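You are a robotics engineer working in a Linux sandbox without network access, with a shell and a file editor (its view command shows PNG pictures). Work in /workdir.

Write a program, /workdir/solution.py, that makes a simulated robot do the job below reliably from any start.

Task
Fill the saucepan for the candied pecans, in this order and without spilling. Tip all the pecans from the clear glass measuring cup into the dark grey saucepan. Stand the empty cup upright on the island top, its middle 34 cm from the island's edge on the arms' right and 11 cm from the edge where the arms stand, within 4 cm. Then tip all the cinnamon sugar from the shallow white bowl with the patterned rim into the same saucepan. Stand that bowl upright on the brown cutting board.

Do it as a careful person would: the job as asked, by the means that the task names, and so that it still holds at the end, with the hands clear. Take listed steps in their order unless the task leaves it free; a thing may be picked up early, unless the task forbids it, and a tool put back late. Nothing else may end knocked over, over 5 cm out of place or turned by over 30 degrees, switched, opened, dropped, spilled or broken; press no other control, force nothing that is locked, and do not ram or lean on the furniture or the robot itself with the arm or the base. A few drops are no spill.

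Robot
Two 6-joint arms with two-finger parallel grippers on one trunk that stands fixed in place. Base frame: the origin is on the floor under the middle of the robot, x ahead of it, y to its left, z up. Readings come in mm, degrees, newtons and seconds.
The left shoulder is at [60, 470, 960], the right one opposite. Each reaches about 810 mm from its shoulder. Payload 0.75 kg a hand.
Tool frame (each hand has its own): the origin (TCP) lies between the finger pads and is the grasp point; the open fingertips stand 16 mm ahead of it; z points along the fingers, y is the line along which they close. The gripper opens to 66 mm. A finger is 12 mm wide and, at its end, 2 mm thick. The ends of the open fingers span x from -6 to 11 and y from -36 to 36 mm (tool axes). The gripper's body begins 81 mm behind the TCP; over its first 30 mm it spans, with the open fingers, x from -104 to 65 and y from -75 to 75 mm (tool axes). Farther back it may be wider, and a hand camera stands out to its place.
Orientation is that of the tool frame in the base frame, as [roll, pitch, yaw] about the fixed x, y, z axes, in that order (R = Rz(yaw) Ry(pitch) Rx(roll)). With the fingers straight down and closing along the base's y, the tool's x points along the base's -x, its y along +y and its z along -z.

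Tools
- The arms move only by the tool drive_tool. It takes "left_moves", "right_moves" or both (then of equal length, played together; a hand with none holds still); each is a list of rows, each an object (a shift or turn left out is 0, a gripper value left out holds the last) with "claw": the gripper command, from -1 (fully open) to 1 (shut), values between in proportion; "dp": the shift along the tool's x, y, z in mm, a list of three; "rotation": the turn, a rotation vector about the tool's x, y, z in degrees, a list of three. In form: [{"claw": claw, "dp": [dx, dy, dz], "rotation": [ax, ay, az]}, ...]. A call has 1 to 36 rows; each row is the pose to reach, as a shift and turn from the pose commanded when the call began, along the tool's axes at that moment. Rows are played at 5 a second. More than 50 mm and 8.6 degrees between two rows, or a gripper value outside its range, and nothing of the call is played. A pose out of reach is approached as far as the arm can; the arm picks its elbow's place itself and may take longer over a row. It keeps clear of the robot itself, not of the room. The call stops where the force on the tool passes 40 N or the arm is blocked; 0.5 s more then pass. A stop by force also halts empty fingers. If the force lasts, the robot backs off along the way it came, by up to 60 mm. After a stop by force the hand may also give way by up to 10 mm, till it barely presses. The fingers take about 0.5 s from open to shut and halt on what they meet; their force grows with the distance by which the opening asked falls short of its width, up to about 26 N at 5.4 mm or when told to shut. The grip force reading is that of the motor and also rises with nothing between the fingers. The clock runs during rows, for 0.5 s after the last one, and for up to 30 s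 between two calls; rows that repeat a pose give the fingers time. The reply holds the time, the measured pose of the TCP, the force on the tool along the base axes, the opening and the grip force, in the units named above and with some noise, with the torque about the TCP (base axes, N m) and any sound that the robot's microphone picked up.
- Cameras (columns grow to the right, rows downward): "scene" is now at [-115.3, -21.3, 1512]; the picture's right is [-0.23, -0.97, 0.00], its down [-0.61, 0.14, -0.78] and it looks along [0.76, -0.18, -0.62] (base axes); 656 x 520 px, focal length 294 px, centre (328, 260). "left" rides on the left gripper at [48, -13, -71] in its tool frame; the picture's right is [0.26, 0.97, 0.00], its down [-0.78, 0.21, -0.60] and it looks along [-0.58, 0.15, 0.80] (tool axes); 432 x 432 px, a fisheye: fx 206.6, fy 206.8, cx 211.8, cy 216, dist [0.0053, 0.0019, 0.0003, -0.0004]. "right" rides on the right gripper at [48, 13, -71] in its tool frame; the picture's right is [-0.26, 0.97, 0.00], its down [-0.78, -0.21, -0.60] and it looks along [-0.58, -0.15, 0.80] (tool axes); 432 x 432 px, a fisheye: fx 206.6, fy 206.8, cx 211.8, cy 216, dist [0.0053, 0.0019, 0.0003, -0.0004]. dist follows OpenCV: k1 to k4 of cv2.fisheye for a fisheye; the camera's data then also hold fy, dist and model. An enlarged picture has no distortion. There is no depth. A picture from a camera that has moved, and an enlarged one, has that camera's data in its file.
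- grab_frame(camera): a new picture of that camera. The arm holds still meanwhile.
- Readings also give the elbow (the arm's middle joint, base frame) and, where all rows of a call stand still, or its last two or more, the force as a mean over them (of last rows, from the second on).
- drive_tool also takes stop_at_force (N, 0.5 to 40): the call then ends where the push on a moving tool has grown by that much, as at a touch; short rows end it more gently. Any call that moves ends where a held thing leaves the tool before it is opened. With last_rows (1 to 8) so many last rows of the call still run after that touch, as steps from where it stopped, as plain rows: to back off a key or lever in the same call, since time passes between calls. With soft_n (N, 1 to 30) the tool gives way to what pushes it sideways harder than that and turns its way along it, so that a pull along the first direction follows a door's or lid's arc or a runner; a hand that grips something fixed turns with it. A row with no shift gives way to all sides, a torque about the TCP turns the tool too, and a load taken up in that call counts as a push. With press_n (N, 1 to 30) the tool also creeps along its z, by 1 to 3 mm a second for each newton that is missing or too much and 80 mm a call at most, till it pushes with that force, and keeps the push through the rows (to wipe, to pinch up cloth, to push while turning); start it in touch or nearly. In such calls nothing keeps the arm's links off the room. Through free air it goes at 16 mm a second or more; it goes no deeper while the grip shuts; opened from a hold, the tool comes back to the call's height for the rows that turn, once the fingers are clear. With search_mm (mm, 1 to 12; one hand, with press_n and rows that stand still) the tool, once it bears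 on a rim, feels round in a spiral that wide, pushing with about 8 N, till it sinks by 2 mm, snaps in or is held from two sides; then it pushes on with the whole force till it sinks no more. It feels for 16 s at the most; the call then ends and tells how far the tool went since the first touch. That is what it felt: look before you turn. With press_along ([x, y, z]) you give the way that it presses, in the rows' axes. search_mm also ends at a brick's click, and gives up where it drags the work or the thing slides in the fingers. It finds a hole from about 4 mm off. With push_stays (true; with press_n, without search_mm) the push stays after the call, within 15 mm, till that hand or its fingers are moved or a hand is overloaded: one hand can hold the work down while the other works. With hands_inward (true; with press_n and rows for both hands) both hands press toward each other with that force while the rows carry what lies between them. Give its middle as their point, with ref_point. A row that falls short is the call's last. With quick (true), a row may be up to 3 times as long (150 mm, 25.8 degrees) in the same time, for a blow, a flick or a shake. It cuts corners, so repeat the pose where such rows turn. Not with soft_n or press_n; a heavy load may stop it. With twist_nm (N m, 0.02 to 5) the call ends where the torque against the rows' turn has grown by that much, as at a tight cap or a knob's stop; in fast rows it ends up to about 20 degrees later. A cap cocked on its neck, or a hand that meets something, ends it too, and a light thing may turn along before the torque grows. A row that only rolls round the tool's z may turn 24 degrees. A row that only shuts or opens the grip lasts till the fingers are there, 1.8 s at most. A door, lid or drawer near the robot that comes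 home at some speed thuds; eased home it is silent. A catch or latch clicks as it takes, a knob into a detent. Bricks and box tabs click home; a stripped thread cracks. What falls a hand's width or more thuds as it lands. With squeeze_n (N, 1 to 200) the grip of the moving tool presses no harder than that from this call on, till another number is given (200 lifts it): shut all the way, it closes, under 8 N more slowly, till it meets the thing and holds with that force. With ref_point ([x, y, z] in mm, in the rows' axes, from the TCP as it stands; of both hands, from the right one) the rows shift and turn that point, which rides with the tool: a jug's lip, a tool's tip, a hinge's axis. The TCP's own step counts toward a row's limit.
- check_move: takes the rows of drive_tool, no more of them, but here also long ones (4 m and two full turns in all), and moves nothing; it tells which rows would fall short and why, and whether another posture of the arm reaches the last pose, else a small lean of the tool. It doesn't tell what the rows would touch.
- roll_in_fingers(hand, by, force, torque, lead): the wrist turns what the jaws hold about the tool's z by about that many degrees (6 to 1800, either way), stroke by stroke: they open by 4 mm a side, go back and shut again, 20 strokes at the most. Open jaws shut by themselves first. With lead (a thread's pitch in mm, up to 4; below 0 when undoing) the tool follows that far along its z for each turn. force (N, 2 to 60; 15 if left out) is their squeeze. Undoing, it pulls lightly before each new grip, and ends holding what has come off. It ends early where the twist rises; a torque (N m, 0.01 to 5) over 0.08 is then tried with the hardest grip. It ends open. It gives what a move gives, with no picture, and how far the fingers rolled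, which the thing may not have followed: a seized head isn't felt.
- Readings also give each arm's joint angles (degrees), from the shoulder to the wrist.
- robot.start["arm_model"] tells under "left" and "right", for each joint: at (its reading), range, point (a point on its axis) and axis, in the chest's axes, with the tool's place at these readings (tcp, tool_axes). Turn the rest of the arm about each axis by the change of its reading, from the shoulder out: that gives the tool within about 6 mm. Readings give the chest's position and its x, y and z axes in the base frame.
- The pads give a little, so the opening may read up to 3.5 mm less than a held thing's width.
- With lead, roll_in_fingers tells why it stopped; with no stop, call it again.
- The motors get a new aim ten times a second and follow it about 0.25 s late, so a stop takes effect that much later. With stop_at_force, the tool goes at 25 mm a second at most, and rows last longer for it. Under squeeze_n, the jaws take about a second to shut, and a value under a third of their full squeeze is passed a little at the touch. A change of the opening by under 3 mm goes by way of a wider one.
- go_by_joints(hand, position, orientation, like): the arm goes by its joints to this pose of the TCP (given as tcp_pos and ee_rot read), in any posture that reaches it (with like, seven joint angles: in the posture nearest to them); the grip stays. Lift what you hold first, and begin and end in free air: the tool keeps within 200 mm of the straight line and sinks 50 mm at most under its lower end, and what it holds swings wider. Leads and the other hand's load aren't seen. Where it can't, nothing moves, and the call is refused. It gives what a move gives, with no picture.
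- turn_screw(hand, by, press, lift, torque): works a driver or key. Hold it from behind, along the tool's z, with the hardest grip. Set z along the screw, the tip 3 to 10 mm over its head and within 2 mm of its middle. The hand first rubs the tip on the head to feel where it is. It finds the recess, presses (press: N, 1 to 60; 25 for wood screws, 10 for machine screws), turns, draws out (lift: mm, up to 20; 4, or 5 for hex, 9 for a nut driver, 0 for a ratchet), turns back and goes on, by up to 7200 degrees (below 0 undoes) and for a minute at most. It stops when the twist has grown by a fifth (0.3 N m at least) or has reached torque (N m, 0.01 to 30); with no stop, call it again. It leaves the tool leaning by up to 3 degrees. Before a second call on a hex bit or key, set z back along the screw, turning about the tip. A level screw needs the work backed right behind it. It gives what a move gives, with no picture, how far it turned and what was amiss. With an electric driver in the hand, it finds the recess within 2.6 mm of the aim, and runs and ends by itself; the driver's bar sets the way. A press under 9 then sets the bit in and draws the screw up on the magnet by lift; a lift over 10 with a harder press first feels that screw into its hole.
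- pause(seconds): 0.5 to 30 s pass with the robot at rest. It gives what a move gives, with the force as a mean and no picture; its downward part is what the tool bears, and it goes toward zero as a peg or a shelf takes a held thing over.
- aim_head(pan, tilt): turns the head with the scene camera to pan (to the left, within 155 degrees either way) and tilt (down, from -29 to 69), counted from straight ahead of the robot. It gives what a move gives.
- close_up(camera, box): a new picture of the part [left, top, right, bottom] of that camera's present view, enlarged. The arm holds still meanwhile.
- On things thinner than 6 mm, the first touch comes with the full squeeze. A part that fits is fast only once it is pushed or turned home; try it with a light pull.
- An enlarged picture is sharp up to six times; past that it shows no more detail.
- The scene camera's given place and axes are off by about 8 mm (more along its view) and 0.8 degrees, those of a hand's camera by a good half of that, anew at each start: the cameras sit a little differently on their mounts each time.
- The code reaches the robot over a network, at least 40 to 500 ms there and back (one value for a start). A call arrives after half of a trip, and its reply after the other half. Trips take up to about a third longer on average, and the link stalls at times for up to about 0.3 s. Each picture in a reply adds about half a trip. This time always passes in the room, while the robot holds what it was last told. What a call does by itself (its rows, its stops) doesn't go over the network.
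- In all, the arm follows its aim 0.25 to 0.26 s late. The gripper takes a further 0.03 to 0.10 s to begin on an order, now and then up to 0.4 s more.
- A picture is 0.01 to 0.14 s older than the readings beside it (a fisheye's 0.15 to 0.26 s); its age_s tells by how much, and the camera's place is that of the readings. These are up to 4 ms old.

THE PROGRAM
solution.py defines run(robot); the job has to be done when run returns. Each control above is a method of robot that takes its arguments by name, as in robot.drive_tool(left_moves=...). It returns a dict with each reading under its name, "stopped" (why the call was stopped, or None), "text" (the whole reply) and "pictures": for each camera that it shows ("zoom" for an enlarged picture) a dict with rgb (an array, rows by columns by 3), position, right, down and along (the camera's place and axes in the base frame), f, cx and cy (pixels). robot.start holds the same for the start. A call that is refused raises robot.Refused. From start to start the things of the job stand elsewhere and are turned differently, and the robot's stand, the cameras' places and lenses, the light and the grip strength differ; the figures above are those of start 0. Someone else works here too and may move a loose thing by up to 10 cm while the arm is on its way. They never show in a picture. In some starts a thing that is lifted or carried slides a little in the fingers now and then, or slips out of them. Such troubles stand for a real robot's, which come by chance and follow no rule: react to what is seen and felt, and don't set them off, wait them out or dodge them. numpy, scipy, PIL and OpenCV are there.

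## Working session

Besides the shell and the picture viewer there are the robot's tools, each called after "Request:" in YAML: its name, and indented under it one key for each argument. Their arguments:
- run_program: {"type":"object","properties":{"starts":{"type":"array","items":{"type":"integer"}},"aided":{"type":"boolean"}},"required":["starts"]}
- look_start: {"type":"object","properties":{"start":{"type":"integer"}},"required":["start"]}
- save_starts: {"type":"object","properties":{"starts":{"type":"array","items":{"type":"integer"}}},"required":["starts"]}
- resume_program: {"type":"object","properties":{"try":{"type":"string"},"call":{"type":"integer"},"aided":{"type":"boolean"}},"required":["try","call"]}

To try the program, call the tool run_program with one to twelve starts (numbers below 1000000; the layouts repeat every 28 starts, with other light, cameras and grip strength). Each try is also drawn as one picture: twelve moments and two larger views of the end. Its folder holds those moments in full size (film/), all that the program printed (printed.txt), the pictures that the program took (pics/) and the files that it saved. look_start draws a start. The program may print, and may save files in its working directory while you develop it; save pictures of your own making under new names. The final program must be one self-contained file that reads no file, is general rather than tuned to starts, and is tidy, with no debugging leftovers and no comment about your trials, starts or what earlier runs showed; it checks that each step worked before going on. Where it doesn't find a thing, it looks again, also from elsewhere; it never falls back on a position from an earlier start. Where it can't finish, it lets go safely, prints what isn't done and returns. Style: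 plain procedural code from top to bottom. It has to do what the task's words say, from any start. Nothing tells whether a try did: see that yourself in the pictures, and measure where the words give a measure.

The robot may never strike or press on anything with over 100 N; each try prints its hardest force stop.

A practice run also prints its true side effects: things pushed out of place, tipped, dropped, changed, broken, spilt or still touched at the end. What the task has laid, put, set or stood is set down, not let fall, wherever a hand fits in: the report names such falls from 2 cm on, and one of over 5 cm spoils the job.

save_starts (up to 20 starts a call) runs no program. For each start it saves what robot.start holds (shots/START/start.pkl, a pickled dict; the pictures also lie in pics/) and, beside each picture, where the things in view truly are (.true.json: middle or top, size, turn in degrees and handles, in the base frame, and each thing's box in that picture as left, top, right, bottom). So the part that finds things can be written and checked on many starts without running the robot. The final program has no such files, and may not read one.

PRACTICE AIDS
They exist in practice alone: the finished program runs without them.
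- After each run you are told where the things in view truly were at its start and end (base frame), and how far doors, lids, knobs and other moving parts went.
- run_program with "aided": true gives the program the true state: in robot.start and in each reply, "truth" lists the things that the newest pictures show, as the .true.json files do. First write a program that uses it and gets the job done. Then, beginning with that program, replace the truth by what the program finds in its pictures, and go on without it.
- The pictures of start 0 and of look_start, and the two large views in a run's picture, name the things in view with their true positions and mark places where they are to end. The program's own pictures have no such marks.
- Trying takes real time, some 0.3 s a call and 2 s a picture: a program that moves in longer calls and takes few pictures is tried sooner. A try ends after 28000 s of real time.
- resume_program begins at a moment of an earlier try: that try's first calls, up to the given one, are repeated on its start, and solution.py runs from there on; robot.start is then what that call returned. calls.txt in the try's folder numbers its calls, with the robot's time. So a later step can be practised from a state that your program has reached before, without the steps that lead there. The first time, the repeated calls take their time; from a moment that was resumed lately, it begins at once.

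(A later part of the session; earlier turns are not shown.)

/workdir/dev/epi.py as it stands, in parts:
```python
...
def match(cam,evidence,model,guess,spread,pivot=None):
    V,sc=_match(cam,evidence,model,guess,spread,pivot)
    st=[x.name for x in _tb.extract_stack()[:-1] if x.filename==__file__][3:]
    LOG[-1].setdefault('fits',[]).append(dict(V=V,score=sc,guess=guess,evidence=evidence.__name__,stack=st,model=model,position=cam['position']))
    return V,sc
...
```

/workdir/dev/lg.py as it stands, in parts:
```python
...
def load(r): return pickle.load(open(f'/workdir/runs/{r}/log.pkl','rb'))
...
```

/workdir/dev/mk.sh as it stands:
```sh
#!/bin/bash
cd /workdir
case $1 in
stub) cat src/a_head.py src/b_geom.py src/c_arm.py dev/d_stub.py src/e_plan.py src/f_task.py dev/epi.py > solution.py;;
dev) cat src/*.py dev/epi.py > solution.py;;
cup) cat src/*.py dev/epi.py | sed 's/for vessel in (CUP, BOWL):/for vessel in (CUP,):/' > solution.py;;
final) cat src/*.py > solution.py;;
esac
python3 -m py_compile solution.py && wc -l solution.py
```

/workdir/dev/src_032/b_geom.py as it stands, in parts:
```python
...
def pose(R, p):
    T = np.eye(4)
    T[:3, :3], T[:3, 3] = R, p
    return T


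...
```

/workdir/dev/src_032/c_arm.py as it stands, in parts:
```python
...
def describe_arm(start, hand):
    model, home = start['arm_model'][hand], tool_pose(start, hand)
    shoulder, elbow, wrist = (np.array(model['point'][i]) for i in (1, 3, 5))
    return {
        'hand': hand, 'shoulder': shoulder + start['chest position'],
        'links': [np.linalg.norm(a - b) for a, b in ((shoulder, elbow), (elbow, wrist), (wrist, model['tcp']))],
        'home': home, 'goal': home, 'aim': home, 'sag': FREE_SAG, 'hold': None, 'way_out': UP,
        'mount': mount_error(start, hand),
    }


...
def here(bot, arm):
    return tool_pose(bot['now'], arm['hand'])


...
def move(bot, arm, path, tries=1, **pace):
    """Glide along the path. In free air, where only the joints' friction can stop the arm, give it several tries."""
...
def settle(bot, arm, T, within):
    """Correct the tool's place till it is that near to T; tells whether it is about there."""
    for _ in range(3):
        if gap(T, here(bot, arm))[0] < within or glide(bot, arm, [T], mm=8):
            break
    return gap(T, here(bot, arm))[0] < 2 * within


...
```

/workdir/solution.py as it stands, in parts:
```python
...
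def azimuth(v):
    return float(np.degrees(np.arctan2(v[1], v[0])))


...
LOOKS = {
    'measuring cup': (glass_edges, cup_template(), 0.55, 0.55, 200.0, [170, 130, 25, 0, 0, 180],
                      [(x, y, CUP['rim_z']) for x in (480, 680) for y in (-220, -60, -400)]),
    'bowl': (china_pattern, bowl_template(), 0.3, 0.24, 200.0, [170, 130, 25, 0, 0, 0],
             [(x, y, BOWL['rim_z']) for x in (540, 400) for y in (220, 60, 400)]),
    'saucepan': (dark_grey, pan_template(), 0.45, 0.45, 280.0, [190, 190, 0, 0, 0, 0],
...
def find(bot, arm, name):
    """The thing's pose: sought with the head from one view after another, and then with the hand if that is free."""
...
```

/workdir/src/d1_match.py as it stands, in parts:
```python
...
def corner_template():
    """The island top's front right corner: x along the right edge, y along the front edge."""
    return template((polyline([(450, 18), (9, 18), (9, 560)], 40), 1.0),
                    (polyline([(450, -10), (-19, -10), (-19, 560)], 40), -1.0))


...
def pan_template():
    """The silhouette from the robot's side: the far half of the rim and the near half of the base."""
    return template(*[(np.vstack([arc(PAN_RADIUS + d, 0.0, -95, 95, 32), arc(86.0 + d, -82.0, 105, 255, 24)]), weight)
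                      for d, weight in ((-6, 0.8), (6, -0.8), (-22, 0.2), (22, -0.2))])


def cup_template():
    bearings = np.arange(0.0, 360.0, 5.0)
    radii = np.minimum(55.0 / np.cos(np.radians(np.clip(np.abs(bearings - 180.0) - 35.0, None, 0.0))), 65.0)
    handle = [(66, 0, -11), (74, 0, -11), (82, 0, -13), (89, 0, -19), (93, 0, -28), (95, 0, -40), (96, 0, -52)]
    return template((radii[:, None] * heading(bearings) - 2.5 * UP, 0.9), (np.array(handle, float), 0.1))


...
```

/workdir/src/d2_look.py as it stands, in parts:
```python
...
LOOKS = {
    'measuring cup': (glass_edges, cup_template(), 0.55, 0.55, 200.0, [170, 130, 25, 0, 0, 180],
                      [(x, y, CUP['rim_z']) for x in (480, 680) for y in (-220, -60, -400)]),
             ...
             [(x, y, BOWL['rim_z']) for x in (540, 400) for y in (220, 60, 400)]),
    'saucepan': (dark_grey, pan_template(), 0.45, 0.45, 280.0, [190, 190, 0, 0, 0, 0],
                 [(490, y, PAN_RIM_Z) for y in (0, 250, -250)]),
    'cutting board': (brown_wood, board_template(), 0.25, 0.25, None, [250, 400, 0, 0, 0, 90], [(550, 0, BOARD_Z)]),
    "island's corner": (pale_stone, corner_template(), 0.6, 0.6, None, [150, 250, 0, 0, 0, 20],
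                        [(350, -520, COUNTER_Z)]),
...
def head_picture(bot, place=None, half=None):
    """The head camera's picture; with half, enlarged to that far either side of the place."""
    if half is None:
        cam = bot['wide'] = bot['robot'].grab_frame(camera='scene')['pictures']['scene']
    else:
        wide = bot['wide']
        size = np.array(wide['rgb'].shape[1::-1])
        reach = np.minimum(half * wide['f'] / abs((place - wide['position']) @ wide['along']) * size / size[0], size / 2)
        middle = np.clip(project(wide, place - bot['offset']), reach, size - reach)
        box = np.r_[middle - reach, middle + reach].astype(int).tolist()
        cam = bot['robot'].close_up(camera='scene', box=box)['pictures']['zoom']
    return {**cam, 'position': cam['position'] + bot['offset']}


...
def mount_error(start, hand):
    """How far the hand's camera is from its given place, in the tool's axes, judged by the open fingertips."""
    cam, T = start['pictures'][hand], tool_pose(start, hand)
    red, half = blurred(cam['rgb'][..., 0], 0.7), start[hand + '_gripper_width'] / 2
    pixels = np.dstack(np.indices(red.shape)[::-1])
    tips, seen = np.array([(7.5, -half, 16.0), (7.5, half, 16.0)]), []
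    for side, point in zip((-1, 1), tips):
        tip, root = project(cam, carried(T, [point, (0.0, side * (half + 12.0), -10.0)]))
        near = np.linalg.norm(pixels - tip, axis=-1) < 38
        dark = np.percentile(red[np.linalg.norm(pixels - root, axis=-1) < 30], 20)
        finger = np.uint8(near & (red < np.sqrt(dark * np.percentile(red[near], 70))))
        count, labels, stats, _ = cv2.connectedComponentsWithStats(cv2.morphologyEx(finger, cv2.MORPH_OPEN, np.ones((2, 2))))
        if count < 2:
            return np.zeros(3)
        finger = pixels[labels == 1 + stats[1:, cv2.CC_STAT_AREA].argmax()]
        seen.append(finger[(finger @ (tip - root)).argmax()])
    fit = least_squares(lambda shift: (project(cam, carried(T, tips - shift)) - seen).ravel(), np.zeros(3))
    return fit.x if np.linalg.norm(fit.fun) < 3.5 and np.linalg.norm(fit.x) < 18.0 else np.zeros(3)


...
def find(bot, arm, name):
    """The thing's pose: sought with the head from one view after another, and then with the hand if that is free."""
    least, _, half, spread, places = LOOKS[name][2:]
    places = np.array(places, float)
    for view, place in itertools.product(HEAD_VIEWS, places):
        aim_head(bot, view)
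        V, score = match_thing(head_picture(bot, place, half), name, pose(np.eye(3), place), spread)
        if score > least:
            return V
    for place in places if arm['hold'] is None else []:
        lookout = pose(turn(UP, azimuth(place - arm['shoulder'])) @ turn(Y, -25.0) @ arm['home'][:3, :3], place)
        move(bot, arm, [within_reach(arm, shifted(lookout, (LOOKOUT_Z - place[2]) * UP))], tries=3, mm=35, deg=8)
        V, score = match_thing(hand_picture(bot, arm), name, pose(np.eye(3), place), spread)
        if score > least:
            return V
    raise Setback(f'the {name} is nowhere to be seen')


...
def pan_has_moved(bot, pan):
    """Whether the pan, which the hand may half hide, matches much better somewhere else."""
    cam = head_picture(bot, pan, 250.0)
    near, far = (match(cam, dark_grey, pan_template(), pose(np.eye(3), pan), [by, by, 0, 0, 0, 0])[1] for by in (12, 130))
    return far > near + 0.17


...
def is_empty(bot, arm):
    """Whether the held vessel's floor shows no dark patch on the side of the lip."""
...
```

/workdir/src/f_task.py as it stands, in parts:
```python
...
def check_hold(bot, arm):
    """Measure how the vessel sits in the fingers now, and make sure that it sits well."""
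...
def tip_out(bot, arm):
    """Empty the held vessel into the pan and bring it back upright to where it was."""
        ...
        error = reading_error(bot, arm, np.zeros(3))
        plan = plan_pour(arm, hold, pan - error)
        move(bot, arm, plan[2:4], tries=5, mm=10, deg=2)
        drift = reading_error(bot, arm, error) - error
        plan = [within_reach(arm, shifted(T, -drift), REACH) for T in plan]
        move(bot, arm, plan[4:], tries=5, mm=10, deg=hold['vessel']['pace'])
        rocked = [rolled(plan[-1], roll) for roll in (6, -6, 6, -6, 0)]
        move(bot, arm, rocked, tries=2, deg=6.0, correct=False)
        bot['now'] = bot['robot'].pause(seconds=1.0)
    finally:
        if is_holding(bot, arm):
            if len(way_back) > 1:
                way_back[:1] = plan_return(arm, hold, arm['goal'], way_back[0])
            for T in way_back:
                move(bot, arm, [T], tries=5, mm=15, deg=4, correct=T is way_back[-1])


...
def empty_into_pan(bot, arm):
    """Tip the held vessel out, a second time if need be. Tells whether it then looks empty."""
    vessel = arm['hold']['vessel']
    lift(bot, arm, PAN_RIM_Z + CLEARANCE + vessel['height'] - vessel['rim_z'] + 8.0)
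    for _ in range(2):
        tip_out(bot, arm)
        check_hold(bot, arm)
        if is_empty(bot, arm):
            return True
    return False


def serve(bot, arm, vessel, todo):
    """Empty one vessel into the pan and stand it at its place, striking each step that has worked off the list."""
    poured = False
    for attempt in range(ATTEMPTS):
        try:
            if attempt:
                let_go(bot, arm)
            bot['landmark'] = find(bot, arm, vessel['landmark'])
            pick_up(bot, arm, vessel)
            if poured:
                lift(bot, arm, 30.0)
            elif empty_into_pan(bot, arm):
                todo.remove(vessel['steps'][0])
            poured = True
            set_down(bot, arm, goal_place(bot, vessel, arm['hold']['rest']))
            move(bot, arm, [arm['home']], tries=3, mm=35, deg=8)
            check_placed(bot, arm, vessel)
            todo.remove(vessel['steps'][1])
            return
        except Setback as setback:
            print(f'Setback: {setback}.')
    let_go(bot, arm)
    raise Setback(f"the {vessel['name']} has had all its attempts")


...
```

```bash
cd /workdir/dev; python3 perr.py 034; python3 insp.py 034; python3 lg.py 034_start66 0 110 | grep -v "withdraw\|settle" | cut -c1-175 | sed -n '8,75p'
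```

```text
9 96(92):-42,2,1 112(109):-34,3,-4 129(127):-25,5,33 130(128):-26,4,37 [0.46, 0.33] 
60 85(91):-22,-3,11 99(106):-30,2,-15 117(124):-32,0,19 120(127):-32,0,35 120(127):-30,0,33 [0.52, 0.49] 
66 92(92):-25,-33,12 106(108):-25,-22,25 123(126):-34,-6,48 124(127):-34,-5,51 123(128):-31,-5,50 [0.44, 0.46] 
70 90(91):-43,-2,11 102(107):-33,-6,-2 116(124):-25,1,24 119(127):-25,1,31 120(128):-27,-1,32 [0.54, 0.39] 
73 88(91):-41,-21,5 104(109):-36,-11,6 118(128):-27,-3,53 118(127):-27,-1,41 [0.49, 0.39] 
76 94(91):-38,10,23 109(107):-38,3,2 126(125):-34,5,32 128(128):-31,5,39 128(127):-33,3,36 [0.51, 0.34] 
7    pic zoom pick_up>align_cameras  [0.82 [ 549 -150 1016] yaw107 tilt0]
8 t7 pick_up p[ 484 -123 1042] sag[-0.   0.8 -0.3  0.6] F[20 12  5] w33.0 V[ 534 -129  961] y-75 t0 z[ 915 1008]   
9    pic right pick_up>see_vessel  [0.91 [ 542 -152 1002] yaw107 tilt2]
11 t10 pick_up p[ 490 -136  999] sag[-0.9  0.9  0.2  0.4] F[4 2 8] w33.0 V[ 534 -129  961] y-75 t0 z[ 915 1008]   
12 t11 pick_up p[ 493 -135  984] sag[0.1 0.9 0.1 0.2] F[4 1 6] w33.0 V[ 534 -129  961] y-75 t0 z[ 915 1008]   
13 t13 pick_up>set_claw p[ 493 -136  984] sag[-0.2  0.9  0.2  1.6] F[1 0 6] w8.0 V[ 531 -128  963] y-75 t4 z[ 912 1014]   
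14    pic right pick_up>measure_grip  [0.84 [ 543 -151 1007] yaw109 tilt2] d21 y-1 h-3 t1 s-2
15 t14 empty_into_pan>lift p[ 490 -137 1008] sag[-0.2  0.9  0.2  1.6] F[-13  -7 -12] w7.4 V[ 525 -130  981] y-77 t6 z[ 925 1036]   
16    pic right empty_into_pan>lift>measure_grip  [0.82 [ 542 -153 1022] yaw108 tilt8] d22 y-1 h2 t3 s-3
17 t16 empty_into_pan>lift p[ 492 -135 1038] sag[-0.6  1.  -1.2  2.5] F[  3  -1 -15] w17.0 V[ 518 -127  991] y-82 t26 z[ 912 1070]   
18 t17 let_go p[ 491 -133 1024] sag[ 0.4  1.6 -0.8  1.6] F[9 6 3] w5.1 V[ 530 -120  968] y-75 t9 z[ 909 1027]   
19    pic right let_go>measure_grip  [0.79 [ 545 -147 1013] yaw109 tilt11] d0 y-2 h9 t3 s-3
20 t18 let_go>set_down>feel_for_surface p[ 490 -132 1017] sag[-1.   1.2 -0.7  1.8] F[2 2 7] w4.8 V[ 531 -119  964] y-75 t4 z[ 912 1016]   
21 t19 let_go>set_down>feel_for_surface p[ 490 -131 1012] sag[-1.   1.2 -0.7  1.8] F[ 2  2 10] w4.8 V[ 533 -119  962] y-74 t1 z[ 914 1009]   
22 t20 let_go>set_down>feel_for_surface p[ 491 -130 1011] sag[-1.   1.2 -0.7  1.8] F[ 7  5 17] w4.5 V[ 535 -118  961] y-75 t0 z[ 915 1008]   
28 t29 let_go p[ 302 -468 1158] sag[-1.7  0.7 -0.2  2.5] F[12  1 10] w32.6 V[ 535 -118  961] y-75 t0 z[ 915 1008]   
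29    pic scene find  [0.95 [ 354 -465  915] yaw1 tilt0]
30    pic zoom pick_up>hover_over>find  [0.89 [ 541 -130 1008] yaw108 tilt0]
31 t33 pick_up>hover_over p[ 489 -114 1094] sag[ 0.8  1.  -0.2  0.1] F[-18 -12 -10] w32.6 V[ 535 -118  961] y-75 t0 z[ 915 1008]   
32    pic right pick_up>hover_over>see_vessel  [0.96 [ 542 -132 1003] yaw108 tilt2]
33    pic zoom pick_up>align_cameras  [0.77 [ 540 -130 1009] yaw108 tilt0]
34 t35 pick_up p[ 484 -116 1043] sag[-0.3  1.   0.3  0.7] F[21 13  6] w32.6 V[ 535 -118  961] y-75 t0 z[ 915 1008]   
35    pic right pick_up>see_vessel  [0.93 [ 544 -142 1001] yaw107 tilt2]
37 t38 pick_up p[ 492 -126  998] sag[-0.5  0.9  0.1  0.4] F[4 2 6] w32.6 V[ 535 -118  961] y-75 t0 z[ 915 1008]   
38 t39 pick_up p[ 492 -125  984] sag[-0.2  0.9 -0.2  0.5] F[3 2 7] w32.6 V[ 535 -118  961] y-75 t0 z[ 915 1008]   
39 t41 pick_up>set_claw p[ 494 -127  984] sag[-0.6  0.8 -0.3  0.7] F[-6 -3  4] w7.7 V[ 532 -118  963] y-75 t4 z[ 912 1014]   
40    pic right pick_up>measure_grip  [0.81 [ 543 -141 1007] yaw109 tilt3] d22 y-1 h-4 t2 s-2
41 t42 empty_into_pan>lift p[ 493 -128 1003] sag[-0.6  0.8 -0.3  0.7] F[-21 -13 -11] w7.0 V[ 529 -121  975] y-78 t7 z[ 918 1032]   
42    pic right empty_into_pan>lift>measure_grip  [0.83 [ 547 -144 1015] yaw108 tilt9] d21 y0 h2 t4 s-4
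43 t44 empty_into_pan>lift p[ 493 -125 1041] sag[-0.5  1.5 -0.5  2.6] F[  4   2 -13] w7.0 V[ 531 -119 1018] y-79 t1 z[ 971 1066]   
44    pic right empty_into_pan>lift>measure_grip  [0.91 [ 546 -141 1058] yaw108 tilt4] d21 y1 h3 t4 s-5
45 t46 empty_into_pan>lift p[ 491 -126 1075] sag[-0.3  1.7 -0.6  2. ] F[  1   0 -15] w7.0 V[ 529 -121 1053] y-80 t1 z[1005 1101]   
46    pic right empty_into_pan>lift>measure_grip  [0.92 [ 544 -142 1092] yaw108 tilt3] d21 y2 h3 t4 s-6
47 t47 empty_into_pan>lift p[ 492 -125 1109] sag[-0.1  1.7 -0.5  1.5] F[-21 -15 -18] w7.0 V[ 531 -121 1088] y-81 t2 z[1039 1138]   
48    pic right empty_into_pan>lift>measure_grip  [0.92 [ 546 -141 1125] yaw108 tilt3] d19 y3 h4 t3 s-7
49    pic zoom empty_into_pan>tip_out>find  [0.91 [ 503  104 1006] yaw0 tilt0]
50 t52 empty_into_pan>tip_out p[ 286   27 1134] sag[-0.7  1.5 -0.5  2.1] F[17 21  3] w7.0 V[ 308   59 1102] y-59 t33 z[1014 1189]   
51    pic right empty_into_pan>tip_out>measure_grip  [0.86 [ 345   37 1125] yaw133 tilt34] d18 y4 h5 t1 s-8
52 t56 empty_into_pan>tip_out p[ 358   90 1141] sag[-1.2  1.6 -1.   3.5] F[-20 -21 -12] w7.0 V[ 373  128 1108] y-78 t59 z[1006 1210]   
53    pic right empty_into_pan>tip_out>measure_grip  [0.82 [ 413   97 1117] yaw121 tilt59] d19 y4 h4 t1 s-8
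54    pic zoom empty_into_pan>tip_out>pan_has_moved  [0.29 [ 491   98 1006] yaw0 tilt0] [0.35 [ 473   88 1006] yaw0 tilt0]
55    pic zoom empty_into_pan>tip_out>reading_error  [0.46 [ 408  102 1113] yaw108 tilt60]
56 t63 empty_into_pan>tip_out p[ 443  106 1127] sag[-0.8  1.5 -0.6  4.3] F[2 2 1] w7.0 V[ 447  146 1089] y-150 t89 z[ 993 1185]   
57    pic zoom empty_into_pan>tip_out>reading_error  [0.41 [ 464  107 1068] yaw29 tilt91]
58 t71 empty_into_pan>tip_out p[ 477   98 1128] sag[0.2 1.5 0.1 3.4] F[-10  -9  -4] w7.0 V[ 473  143 1092] y-169 t105 z[ 991 1193]   
59 t78 empty_into_pan>tip_out p[ 503   74 1168] sag[0.2 1.5 0.1 3.4] F[ 1  1 -2] w6.7 V[ 495  127 1140] y178 t120 z[1039 1241]   
60 t82 empty_into_pan>tip_out p[ 502   74 1168] sag[-0.5  1.1 -0.   2.4] F[-4 -4 -2] w6.7 V[ 496  126 1138] y178 t118 z[1037 1240]   
61 t83 empty_into_pan>tip_out p[ 502   74 1167] sag[-0.5  1.1 -0.   2.4] F[-5 -4 -3] w6.7 V[ 496  126 1138] y179 t118 z[1036 1239]   
62    pic zoom empty_into_pan>tip_out 
63 t88 empty_into_pan>tip_out p[ 291  -29 1163] sag[-0.5  1.1 -0.   2.4] F[-2  0 -1] w6.4 V[ 241   -2 1134] y-105 t118 z[1033 1234]   
64 t89 empty_into_pan>tip_out p[ 288  -31 1190] sag[-0.5  1.1 -0.   2.4] F[ 10   8 -10] w6.4 V[ 239   -2 1161] y-109 t119 z[1061 1261]   
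65 t95 empty_into_pan>tip_out p[ 268   -1 1198] sag[-0.5  1.1 -0.   2.4] F[14 13  2] w5.8 V[ 284   42 1170] y-41 t42 z[1083 1257]   
66 t97 empty_into_pan>tip_out p[ 273    7 1133] sag[-0.5  1.1 -0.   2.4] F[ 9 10  4] w5.8 V[ 288   49 1104] y-41 t42 z[1017 1191]   
67 t101 empty_into_pan>tip_out p[ 489 -125 1100] sag[-0.5  1.1 -0.   2.4] F[-21 -14 -16] w5.8 V[ 529 -114 1080] y-74 t10 z[1017 1143]   
68    pic right empty_into_pan>measure_grip  [0.72 [ 542 -141 1118] yaw113 tilt15] d21 y2 h2 t20 s-9
69 t103 let_go p[ 493 -126 1021] sag[-0.7  1.4 -0.4  1.6] F[7 4 4] w5.8 V[ 531 -109 1000] y-68 t14 z[ 932 1068]   
70    pic right let_go>measure_grip  [0.73 [ 546 -139 1037] yaw118 tilt20] d21 y1 h2 t20 s-8
71 t105 let_go>set_down p[ 492 -126 1002] sag[-0.3  1.3 -0.   1.7] F[-21 -18 -12] w5.8 V[ 531 -122  980] y-78 t3 z[ 928 1031]   
72 t106 let_go>set_down>feel_for_surface p[ 492 -125  996] sag[-0.3  1.3 -0.7  1.6] F[11  9  3] w5.8 V[ 531 -121  974] y-78 t3 z[ 922 1025]   
73 t107 let_go>set_down>feel_for_surface p[ 492 -125  987] sag[-0.3  1.3 -0.7  1.6] F[11  8  3] w5.8 V[ 531 -121  965] y-78 t3 z[ 913 1016]   
74 t108 let_go>set_down>feel_for_surface p[ 492 -125  984] sag[-0.3  1.3 -0.7  1.6] F[11 11  9] w5.8 V[ 532 -120  962] y-78 t3 z[ 911 1013]   
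75 t109 let_go>set_down>feel_for_surface p[ 494 -124  983] sag[-0.3  1.3 -0.7  1.6] F[13  9 16] w5.8 V[ 533 -119  962] y-78 t3 z[ 911 1013]   
81 t118 let_go p[ 300 -468 1158] sag[0.5 0.9 0.1 1.5] F[12  0 10] w32.6 V[ 534 -122  961] y-78 t0 z[ 915 1008]   
82    pic scene find  [0.95 [ 355 -467  915] yaw1 tilt0]
83    pic zoom pick_up>hover_over>find  [0.87 [ 541 -137 1007] yaw105 tilt0]
84 t122 pick_up>hover_over p[ 489 -119 1090] sag[ 1.3  0.8 -0.2 -0.3] F[-18 -13  -9] w32.6 V[ 534 -122  961] y-78 t0 z[ 915 1008]   
85    pic right pick_up>hover_over>see_vessel  [0.96 [ 541 -137 1003] yaw105 tilt2]
86    pic zoom pick_up>align_cameras  [0.76 [ 539 -136 1009] yaw106 tilt0]
```

View /workdir/dev/m.png

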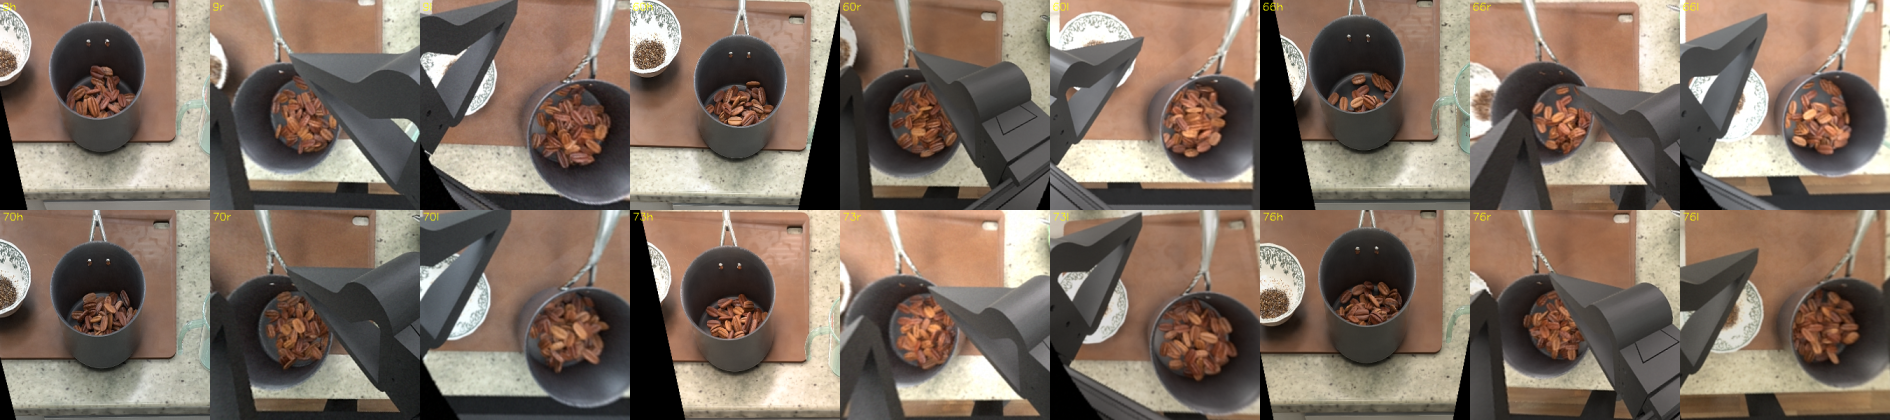

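```bash
cd /workdir; python3 - <<'E'
def sub(f,a,b):
    s=open(f).read(); assert s.count(a)==1,(f,a,s.count(a)); open(f,'w').write(s.replace(a,b))
sub('src/f_task.py','''    for _ in range(2):
        tip_out(bot, arm)
        check_hold(bot, arm)
        if is_empty(bot, arm):
            return True
    return False
''','''    while not (arm['pours'] and is_empty(bot, arm)):
        if arm['pours'] == 2:
            return False
        tip_out(bot, arm)
        check_hold(bot, arm)
    return True
''')
sub('src/f_task.py','''        bot['now'] = bot['robot'].pause(seconds=1.0)
''','''        bot['now'] = bot['robot'].pause(seconds=1.0)
        arm['pours'] += 1
''')
sub('src/c_arm.py',"""        'mount': mount_error(start, hand),""","""        'mount': mount_error(start, hand), 'pours': 0,""")
E
cd dev; python3 lg.py 030_start68 12 32 | cut -c1-175; python3 lg.py 030_start69 | grep -B9 -A3 -m1 " let_go" | cut -c1-175
```

```text
12 t11 pick_up p[ 445 -176  984] sag[ 0.5  0.6 -0.5 -0. ] F[ 2 -1  7] w32.9 V[ 484 -179  961] y-75 t0 z[ 915 1008] PAN[548  47 988] y0   
13 t12 pick_up>set_claw p[ 446 -177  984] sag[-0.6  0.6 -0.4  0.7] F[ 0 -2  6] w8.4 V[ 481 -177  963] y-74 t4 z[ 911 1015]   
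14    pic right pick_up>measure_grip  [0.75 [ 491 -195 1010] yaw104 tilt4] d24 y-2 h-4 t0 s-1
15 t14 empty_into_pan>lift p[ 445 -179 1007] sag[-0.6  0.6 -0.4  0.7] F[-15  -7  -9] w5.9 V[ 478 -174  981] y-66 t6 z[ 927 1036]   
16    pic right empty_into_pan>lift>measure_grip  [0.85 [ 495 -197 1027] yaw107 tilt7] d24 y-1 h-2 t6 s-4
17 t16 empty_into_pan>lift p[ 447 -176 1035] sag[-1.   0.8 -0.7  1.9] F[  2   0 -15] w5.9 V[ 482 -175 1011] y-69 t1 z[ 963 1059]   
18    pic right empty_into_pan>lift>measure_grip  [0.83 [ 497 -194 1056] yaw106 tilt2] d23 y-1 h-1 t6 s-6
19 t18 empty_into_pan>lift p[ 445 -177 1083] sag[-0.8  1.6 -0.7  1.7] F[  1   0 -10] w0.0 V[ 387 -143  966] y-61 t30 z[ 880 1053]   
20 t19 let_go>withdraw p[ 445 -177 1084] sag[ 0.   0.6 -0.3  0. ] F[0 1 1] w0.0 V[ 417 -140  962] y-54 t2 z[ 913 1012] stopped in row 1 (right hand): the held thing left the t
21 t20 let_go>withdraw>set_claw p[ 445 -176 1084] sag[ 0.   0.6 -0.3  0. ] F[-1  1  1] w32.9 V[ 417 -140  961] y-58 t0 z[ 915 1008]   
22 t22 let_go>withdraw p[ 442 -178 1111] sag[ 0.   0.6 -0.3  0. ] F[ -1   0 -10] w32.9 V[ 417 -140  961] y-58 t0 z[ 915 1008]   
23 t23 let_go>withdraw p[ 438 -178 1142] sag[ 0.1  0.2 -0.3  0.6] F[-14 -10 -12] w32.9 V[ 417 -140  961] y-58 t0 z[ 915 1008]   
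24 t24 let_go>withdraw p[ 437 -177 1143] sag[ 1.9  0.2 -0.5 -0. ] F[4 1 1] w32.9 V[ 417 -140  961] y-58 t0 z[ 915 1008]   
25 t26 let_go p[ 301 -471 1155] sag[ 2.2  0.3 -0.  -0.2] F[11  0  8] w32.9 V[ 417 -140  961] y-58 t0 z[ 915 1008]   
26    pic scene find  [0.94 [ 303 -517  915] yaw1 tilt0]
27    pic zoom pick_up>hover_over>find  [0.89 [ 429 -148 1010] yaw124 tilt0]
28 t31 pick_up>hover_over p[ 374 -142 1095] sag[ 4.  -0.3 -1.6 -1.5] F[-10  -9  -5] w32.9 V[ 417 -140  961] y-58 t0 z[ 915 1008]   
29    pic right pick_up>hover_over>see_vessel  [0.98 [ 429 -148 1006] yaw125 tilt1]
30    pic zoom pick_up>align_cameras  [0.80 [ 428 -148 1011] yaw125 tilt0]
31 t33 pick_up p[ 368 -145 1045] sag[ 1.1 -0.1 -1.4 -1.3] F[13 10  5] w32.9 V[ 417 -140  961] y-58 t0 z[ 915 1008]   
32    pic right pick_up>see_vessel  [0.95 [ 431 -156 1005] yaw124 tilt1]
56    pic zoom pick_up>hover_over>find  [0.59 [625 241 972] yaw0 tilt0] [0.59 [625 241 972] yaw-0 tilt0]
57 t92 pick_up>hover_over p[ 566  264 1061] sag[ 0.   0.6 -0.3  0. ] F[-16   7  -6] w33.0 V[618 243 946] y-94 t0 z[921 970]   
58    pic left pick_up>hover_over>see_vessel  [0.49 [619 240 974] yaw0 tilt7] [0.49 [619 241 973] yaw0 tilt7]
59 t95 pick_up p[ 529  276 1005] sag[-0.8  0.8 -0.4  0.1] F[16 -7  2] w33.0 V[618 243 946] y-94 t0 z[921 970]   
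60 t96 pick_up>settle p[ 528  280 1001] sag[ 1.3  0.7  0.6 -2. ] F[ 2 -2  2] w33.0 V[618 243 946] y-94 t0 z[921 970]   
61    pic left pick_up>see_vessel  [0.46 [619 249 977] yaw0 tilt4] [0.46 [619 249 977] yaw0 tilt5]
62 t99 pick_up>settle p[531 284 998] sag[-0.4  0.5  0.2 -0.7] F[-16   5  -3] w33.0 V[618 243 946] y-94 t0 z[921 970]   
63 t100 pick_up>settle p[ 533  286 1006] sag[-0.1  0.8  0.2  0.2] F[17 -4  2] w33.0 V[618 243 946] y-94 t0 z[921 970]   
64 t101 pick_up>settle p[529 282 996] sag[ 0.3  0.5  0.1 -2.2] F[-10   3  -2] w33.0 V[618 243 946] y-94 t0 z[921 970]   
65 t102 let_go>withdraw p[529 282 995] sag[ 0.   0.6 -0.3  0. ] F[-1  1 -1] w33.0 V[618 243 946] y-94 t0 z[921 970]   
66 t103 let_go>withdraw>set_claw p[529 282 996] sag[ 0.   0.6 -0.3  0. ] F[-1  1  0] w33.0 V[618 243 946] y-94 t0 z[921 970]   
67 t105 let_go>withdraw p[ 515  290 1016] sag[ 0.   0.6 -0.3  0. ] F[15 -6  1] w33.0 V[618 243 946] y-94 t0 z[921 970]   
68 t106 let_go>withdraw p[ 496  298 1043] sag[ 0.5  0.6 -0.1 -1.1] F[15 -7  2] w33.0 V[618 243 946] y-94 t0 z[921 970]   
```

```bash
cd /workdir; sed -i 's/    return gap(T, here(bot, arm))\[0\] < 2 \* within/    return gap(T, here(bot, arm))[0] < 3 * within/' src/c_arm.py; cat src/*.py > solution.py; cat >> solution.py <<'E'

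def run(robot):
    global HEAD_VIEWS
    bot = {'robot': robot, 'now': robot.start, 'view': None, 'offset': np.zeros(3)}
    HEAD_VIEWS = []
    for hand,names in (('right',['measuring cup',"island's corner"]),('left',['bowl','cutting board','saucepan'])):
        arm=describe_arm(robot.start,hand)
        for name in names:
            L=LOOKS[name]
            for place in L[6]:
                LOOKS[name]=(*L[:2],-9,*L[3:6],[place])
                try:
                    V=find(bot,arm,name); print(name,place,'tcp',here(bot,arm)[:3,3].round(),V[:3,3].round(),round(azimuth(V[:3,0])),round(SC[-1],2))
                except Setback as e: print(name,place,e)
        move(bot, arm, [arm['home']], tries=3, mm=35, deg=8)
SC=[]
_m=match_thing
def match_thing(*a):
    r=_m(*a); SC.append(r[1]); return r
E
```

```text
(no output)
```

Request:
run_program:
  starts: [5,16]
  aided: true

```text
start 5: the program ran to its end; ended at 44 s after 36 calls; force stops 0; side effects: none; picture: runs/035_start5/film.png
truly, at the start (base frame, mm): glass measuring cup middle [484.0, -179.0, 961.0], turned -75.0 degrees; saucepan middle [548.0, 47.0, 988.0], turned 0.0 degrees; island top middle [940.0, 427.0, 898.0], turned 90.0 degrees; patterned bowl middle [543.0, 259.0, 946.0], turned 4.0 degrees
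truly, at the end (base frame, mm): glass measuring cup middle [484.0, -179.0, 961.0], turned -75.0 degrees; saucepan middle [548.0, 47.0, 988.0], turned 0.0 degrees; island top middle [940.0, 427.0, 898.0], turned 90.0 degrees; patterned bowl middle [543.0, 259.0, 946.0], turned 4.0 degrees
truly, parts that move: island top drawer slides from 0 (shut) to 390 (open) mm: 0 at the start, 0 to 0 on the way, 0 at the end
measuring cup (480, -220, 1008.0) tcp [ 432. -250. 1170.] [ 497. -196. 1007.] 102 0.89
measuring cup (480, -60, 1008.0) tcp [ 369. -165. 1168.] [ 505. -190.  987.] 26 0.44
measuring cup (480, -400, 1008.0) tcp [ 476. -401. 1171.] [ 579. -283.  987.] -2 0.26
measuring cup (680, -220, 1008.0) tcp [ 466. -310. 1170.] [ 510. -179.  988.] 109 0.47
measuring cup (680, -60, 1008.0) tcp [ 419. -231. 1170.] [ 511. -183.  984.] -8 0.33
measuring cup (680, -400, 1008.0) tcp [ 491. -420. 1170.] [ 776. -397. 1033.] 44 0.49
island's corner (350, -520, 915.0) tcp [ 349. -521. 1169.] [ 306. -520.  915.] -4 0.59
bowl (540, 220, 970.0) tcp [ 445.  270. 1169.] [548. 260. 963.] 0 0.37
bowl (540, 60, 970.0) tcp [ 387.  188. 1168.] [710.  44. 995.] 0 0.09
bowl (540, 400, 970.0) tcp [ 487.  409. 1174.] [537. 270. 960.] 0 0.35
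bowl (400, 220, 970.0) tcp [ 400.  220. 1166.] [547. 253. 965.] 0 0.33
bowl (400, 60, 970.0) tcp [ 338.  140. 1172.] [370. 154. 960.] 0 0.05
bowl (400, 400, 970.0) tcp [ 401.  396. 1172.] [532. 270. 963.] 0 0.18
cutting board (550, 0, 921.0) tcp [ 376.  173. 1169.] [563.  96. 921.] -6 0.36
saucepan (490, 0, 1006.0) tcp [ 351.  149. 1168.] [ 444.   45. 1006.] 0 0.53
saucepan (490, 250, 1006.0) tcp [ 444.  272. 1172.] [ 442.   60. 1006.] 0 0.34
saucepan (490, -250, 1006.0) tcp [ 282.   99. 1168.] [ 300. -318. 1006.] 0 0.18

start 16: the program ran to its end; ended at 44 s after 36 calls; force stops 0; side effects: none; picture: runs/035_start16/film.png
truly, at the start (base frame, mm): glass measuring cup middle [484.0, -279.0, 961.0], turned -75.0 degrees; saucepan middle [548.0, -53.0, 988.0], turned 0.0 degrees; island top middle [940.0, 327.0, 898.0], turned 90.0 degrees; patterned bowl middle [518.0, 145.0, 946.0], turned -78.0 degrees; small green bowl middle [656.0, -363.0, 949.0], turned 90.0 degrees
truly, at the end (base frame, mm): glass measuring cup middle [484.0, -279.0, 961.0], turned -75.0 degrees; saucepan middle [548.0, -53.0, 988.0], turned 0.0 degrees; island top middle [940.0, 327.0, 898.0], turned 90.0 degrees; patterned bowl middle [518.0, 145.0, 946.0], turned -78.0 degrees; cutting board top [572.0, 6.0, 921.0], turned 90.0 degrees; small green bowl middle [656.0, -363.0, 949.0], turned 90.0 degrees
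truly, parts that move: island top drawer slides from 0 (shut) to 390 (open) mm: 0 at the start, 0 to 0 on the way, 0 at the end; faucet lever turns from 0 (shut) to 28 (open) degrees: -0 at the start, -0 to -0 on the way, -0 at the end
measuring cup (480, -220, 1008.0) tcp [ 432. -250. 1172.] [ 490. -290.  991.] 104 0.49
measuring cup (480, -60, 1008.0) tcp [ 370. -167. 1170.] [ 622.   70. 1009.] 0 0.36
measuring cup (480, -400, 1008.0) tcp [ 479. -399. 1168.] [ 480. -303. 1002.] 104 0.9
measuring cup (680, -220, 1008.0) tcp [ 462. -306. 1172.] [ 620. -339.  983.] 60 0.38
measuring cup (680, -60, 1008.0) tcp [ 422. -234. 1172.] [654.  70. 999.] 8 0.25
measuring cup (680, -400, 1008.0) tcp [ 492. -418. 1169.] [ 763. -436. 1011.] 37 0.4
island's corner (350, -520, 915.0) tcp [ 351. -523. 1170.] [ 296. -608.  915.] 2 0.56
bowl (540, 220, 970.0) tcp [ 444.  269. 1167.] [530. 144. 957.] 0 0.43
bowl (540, 60, 970.0) tcp [ 390.  190. 1175.] [527. 143. 962.] 0 0.31
bowl (540, 400, 970.0) tcp [ 489.  406. 1167.] [563. 395. 945.] 0 0.06
bowl (400, 220, 970.0) tcp [ 399.  220. 1171.] [526. 143. 960.] 0 0.33
bowl (400, 60, 970.0) tcp [ 340.  138. 1168.] [526. 138. 967.] 0 0.29
bowl (400, 400, 970.0) tcp [ 396.  394. 1172.] [416. 397. 949.] 0 0.09
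cutting board (550, 0, 921.0) tcp [ 376.  173. 1169.] [570.   2. 921.] -3 0.43
saucepan (490, 0, 1006.0) tcp [ 353.  148. 1170.] [ 457.  -56. 1006.] 0 0.48
saucepan (490, 250, 1006.0) tcp [ 446.  275. 1170.] [ 464.  440. 1006.] 0 0.18
saucepan (490, -250, 1006.0) tcp [ 281.   97. 1170.] [ 455.  -60. 1006.] 0 0.36
```

```bash
cd /workdir; python3 - <<'E'
def sub(f,a,b):
    s=open(f).read(); assert s.count(a)==1,(f,a,s.count(a)); open(f,'w').write(s.replace(a,b))
f='src/d2_look.py'
sub(f,"cup_template(), 0.55, 0.55,","cup_template(), 0.55, 0.62,")
sub(f,"pan_template(), 0.45, 0.45,","pan_template(), 0.45, 0.4,")
sub(f,"corner_template(), 0.6, 0.6,","corner_template(), 0.6, 0.5,")
sub(f,"    least, _, half, spread, places = LOOKS[name][2:]","    least, least_by_hand, half, spread, places = LOOKS[name][2:]")
sub(f,"""pose(np.eye(3), place), spread)
        if score > least:
            return V
    raise""","""pose(np.eye(3), place), spread)
        if score > least_by_hand:
            return V
    raise""")
sub(f,"""        reach = np.minimum(half * wide['f'] / abs((place - wide['position']) @ wide['along']) * size / size[0], size / 2)
""","""        pixels = half * wide['f'] / abs((place - wide['position']) @ wide['along'])
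        reach = size * min(pixels / size[0], 0.5)
""")
sub(f,"""        finger = np.uint8(near & (red < np.sqrt(dark * np.percentile(red[near], 70))))
        count, labels, stats, _ = cv2.connectedComponentsWithStats(cv2.morphologyEx(finger, cv2.MORPH_OPEN, np.ones((2, 2))))
""","""        finger = np.uint8(near & (red < np.sqrt(dark * np.percentile(red[near], 70))))
        finger = cv2.morphologyEx(finger, cv2.MORPH_OPEN, np.ones((2, 2)))
        count, labels, stats, _ = cv2.connectedComponentsWithStats(finger)
""")
sub(f,"""    cam = head_picture(bot, pan, 250.0)
    near, far = (match(cam, dark_grey, pan_template(), pose(np.eye(3), pan), [by, by, 0, 0, 0, 0])[1] for by in (12, 130))
""","""    cam, guess = head_picture(bot, pan, 250.0), pose(np.eye(3), pan)
    near, far = (match(cam, dark_grey, pan_template(), guess, [by, by, 0, 0, 0, 0])[1] for by in (12, 130))
""")
sub('src/f_task.py',"        except Setback as setback:\n            print(f'Setback","        except (Setback, bot['robot'].Refused) as setback:\n            print(f'Setback")
E
awk 'length>120{print FILENAME": "FNR}' src/*.py; dev/mk.sh dev; cd dev; python3 - <<'E'
import pickle,glob,numpy as np
s=[f['score'] for k in('020','021','025','030','034') for r in glob.glob(f'/workdir/runs/{k}_*') for d in pickle.load(open(r+'/log.pkl','rb')) for f in d.get('fits',[]) if 'see_vessel' in f['stack'] and f['evidence']=='glass_edges']
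print(len(s),np.sort(s)[:6])
E
```

```text
1010 solution.py
77 [0.54267378 0.581164   0.69273368 0.71411751 0.72358123 0.73307714]
```

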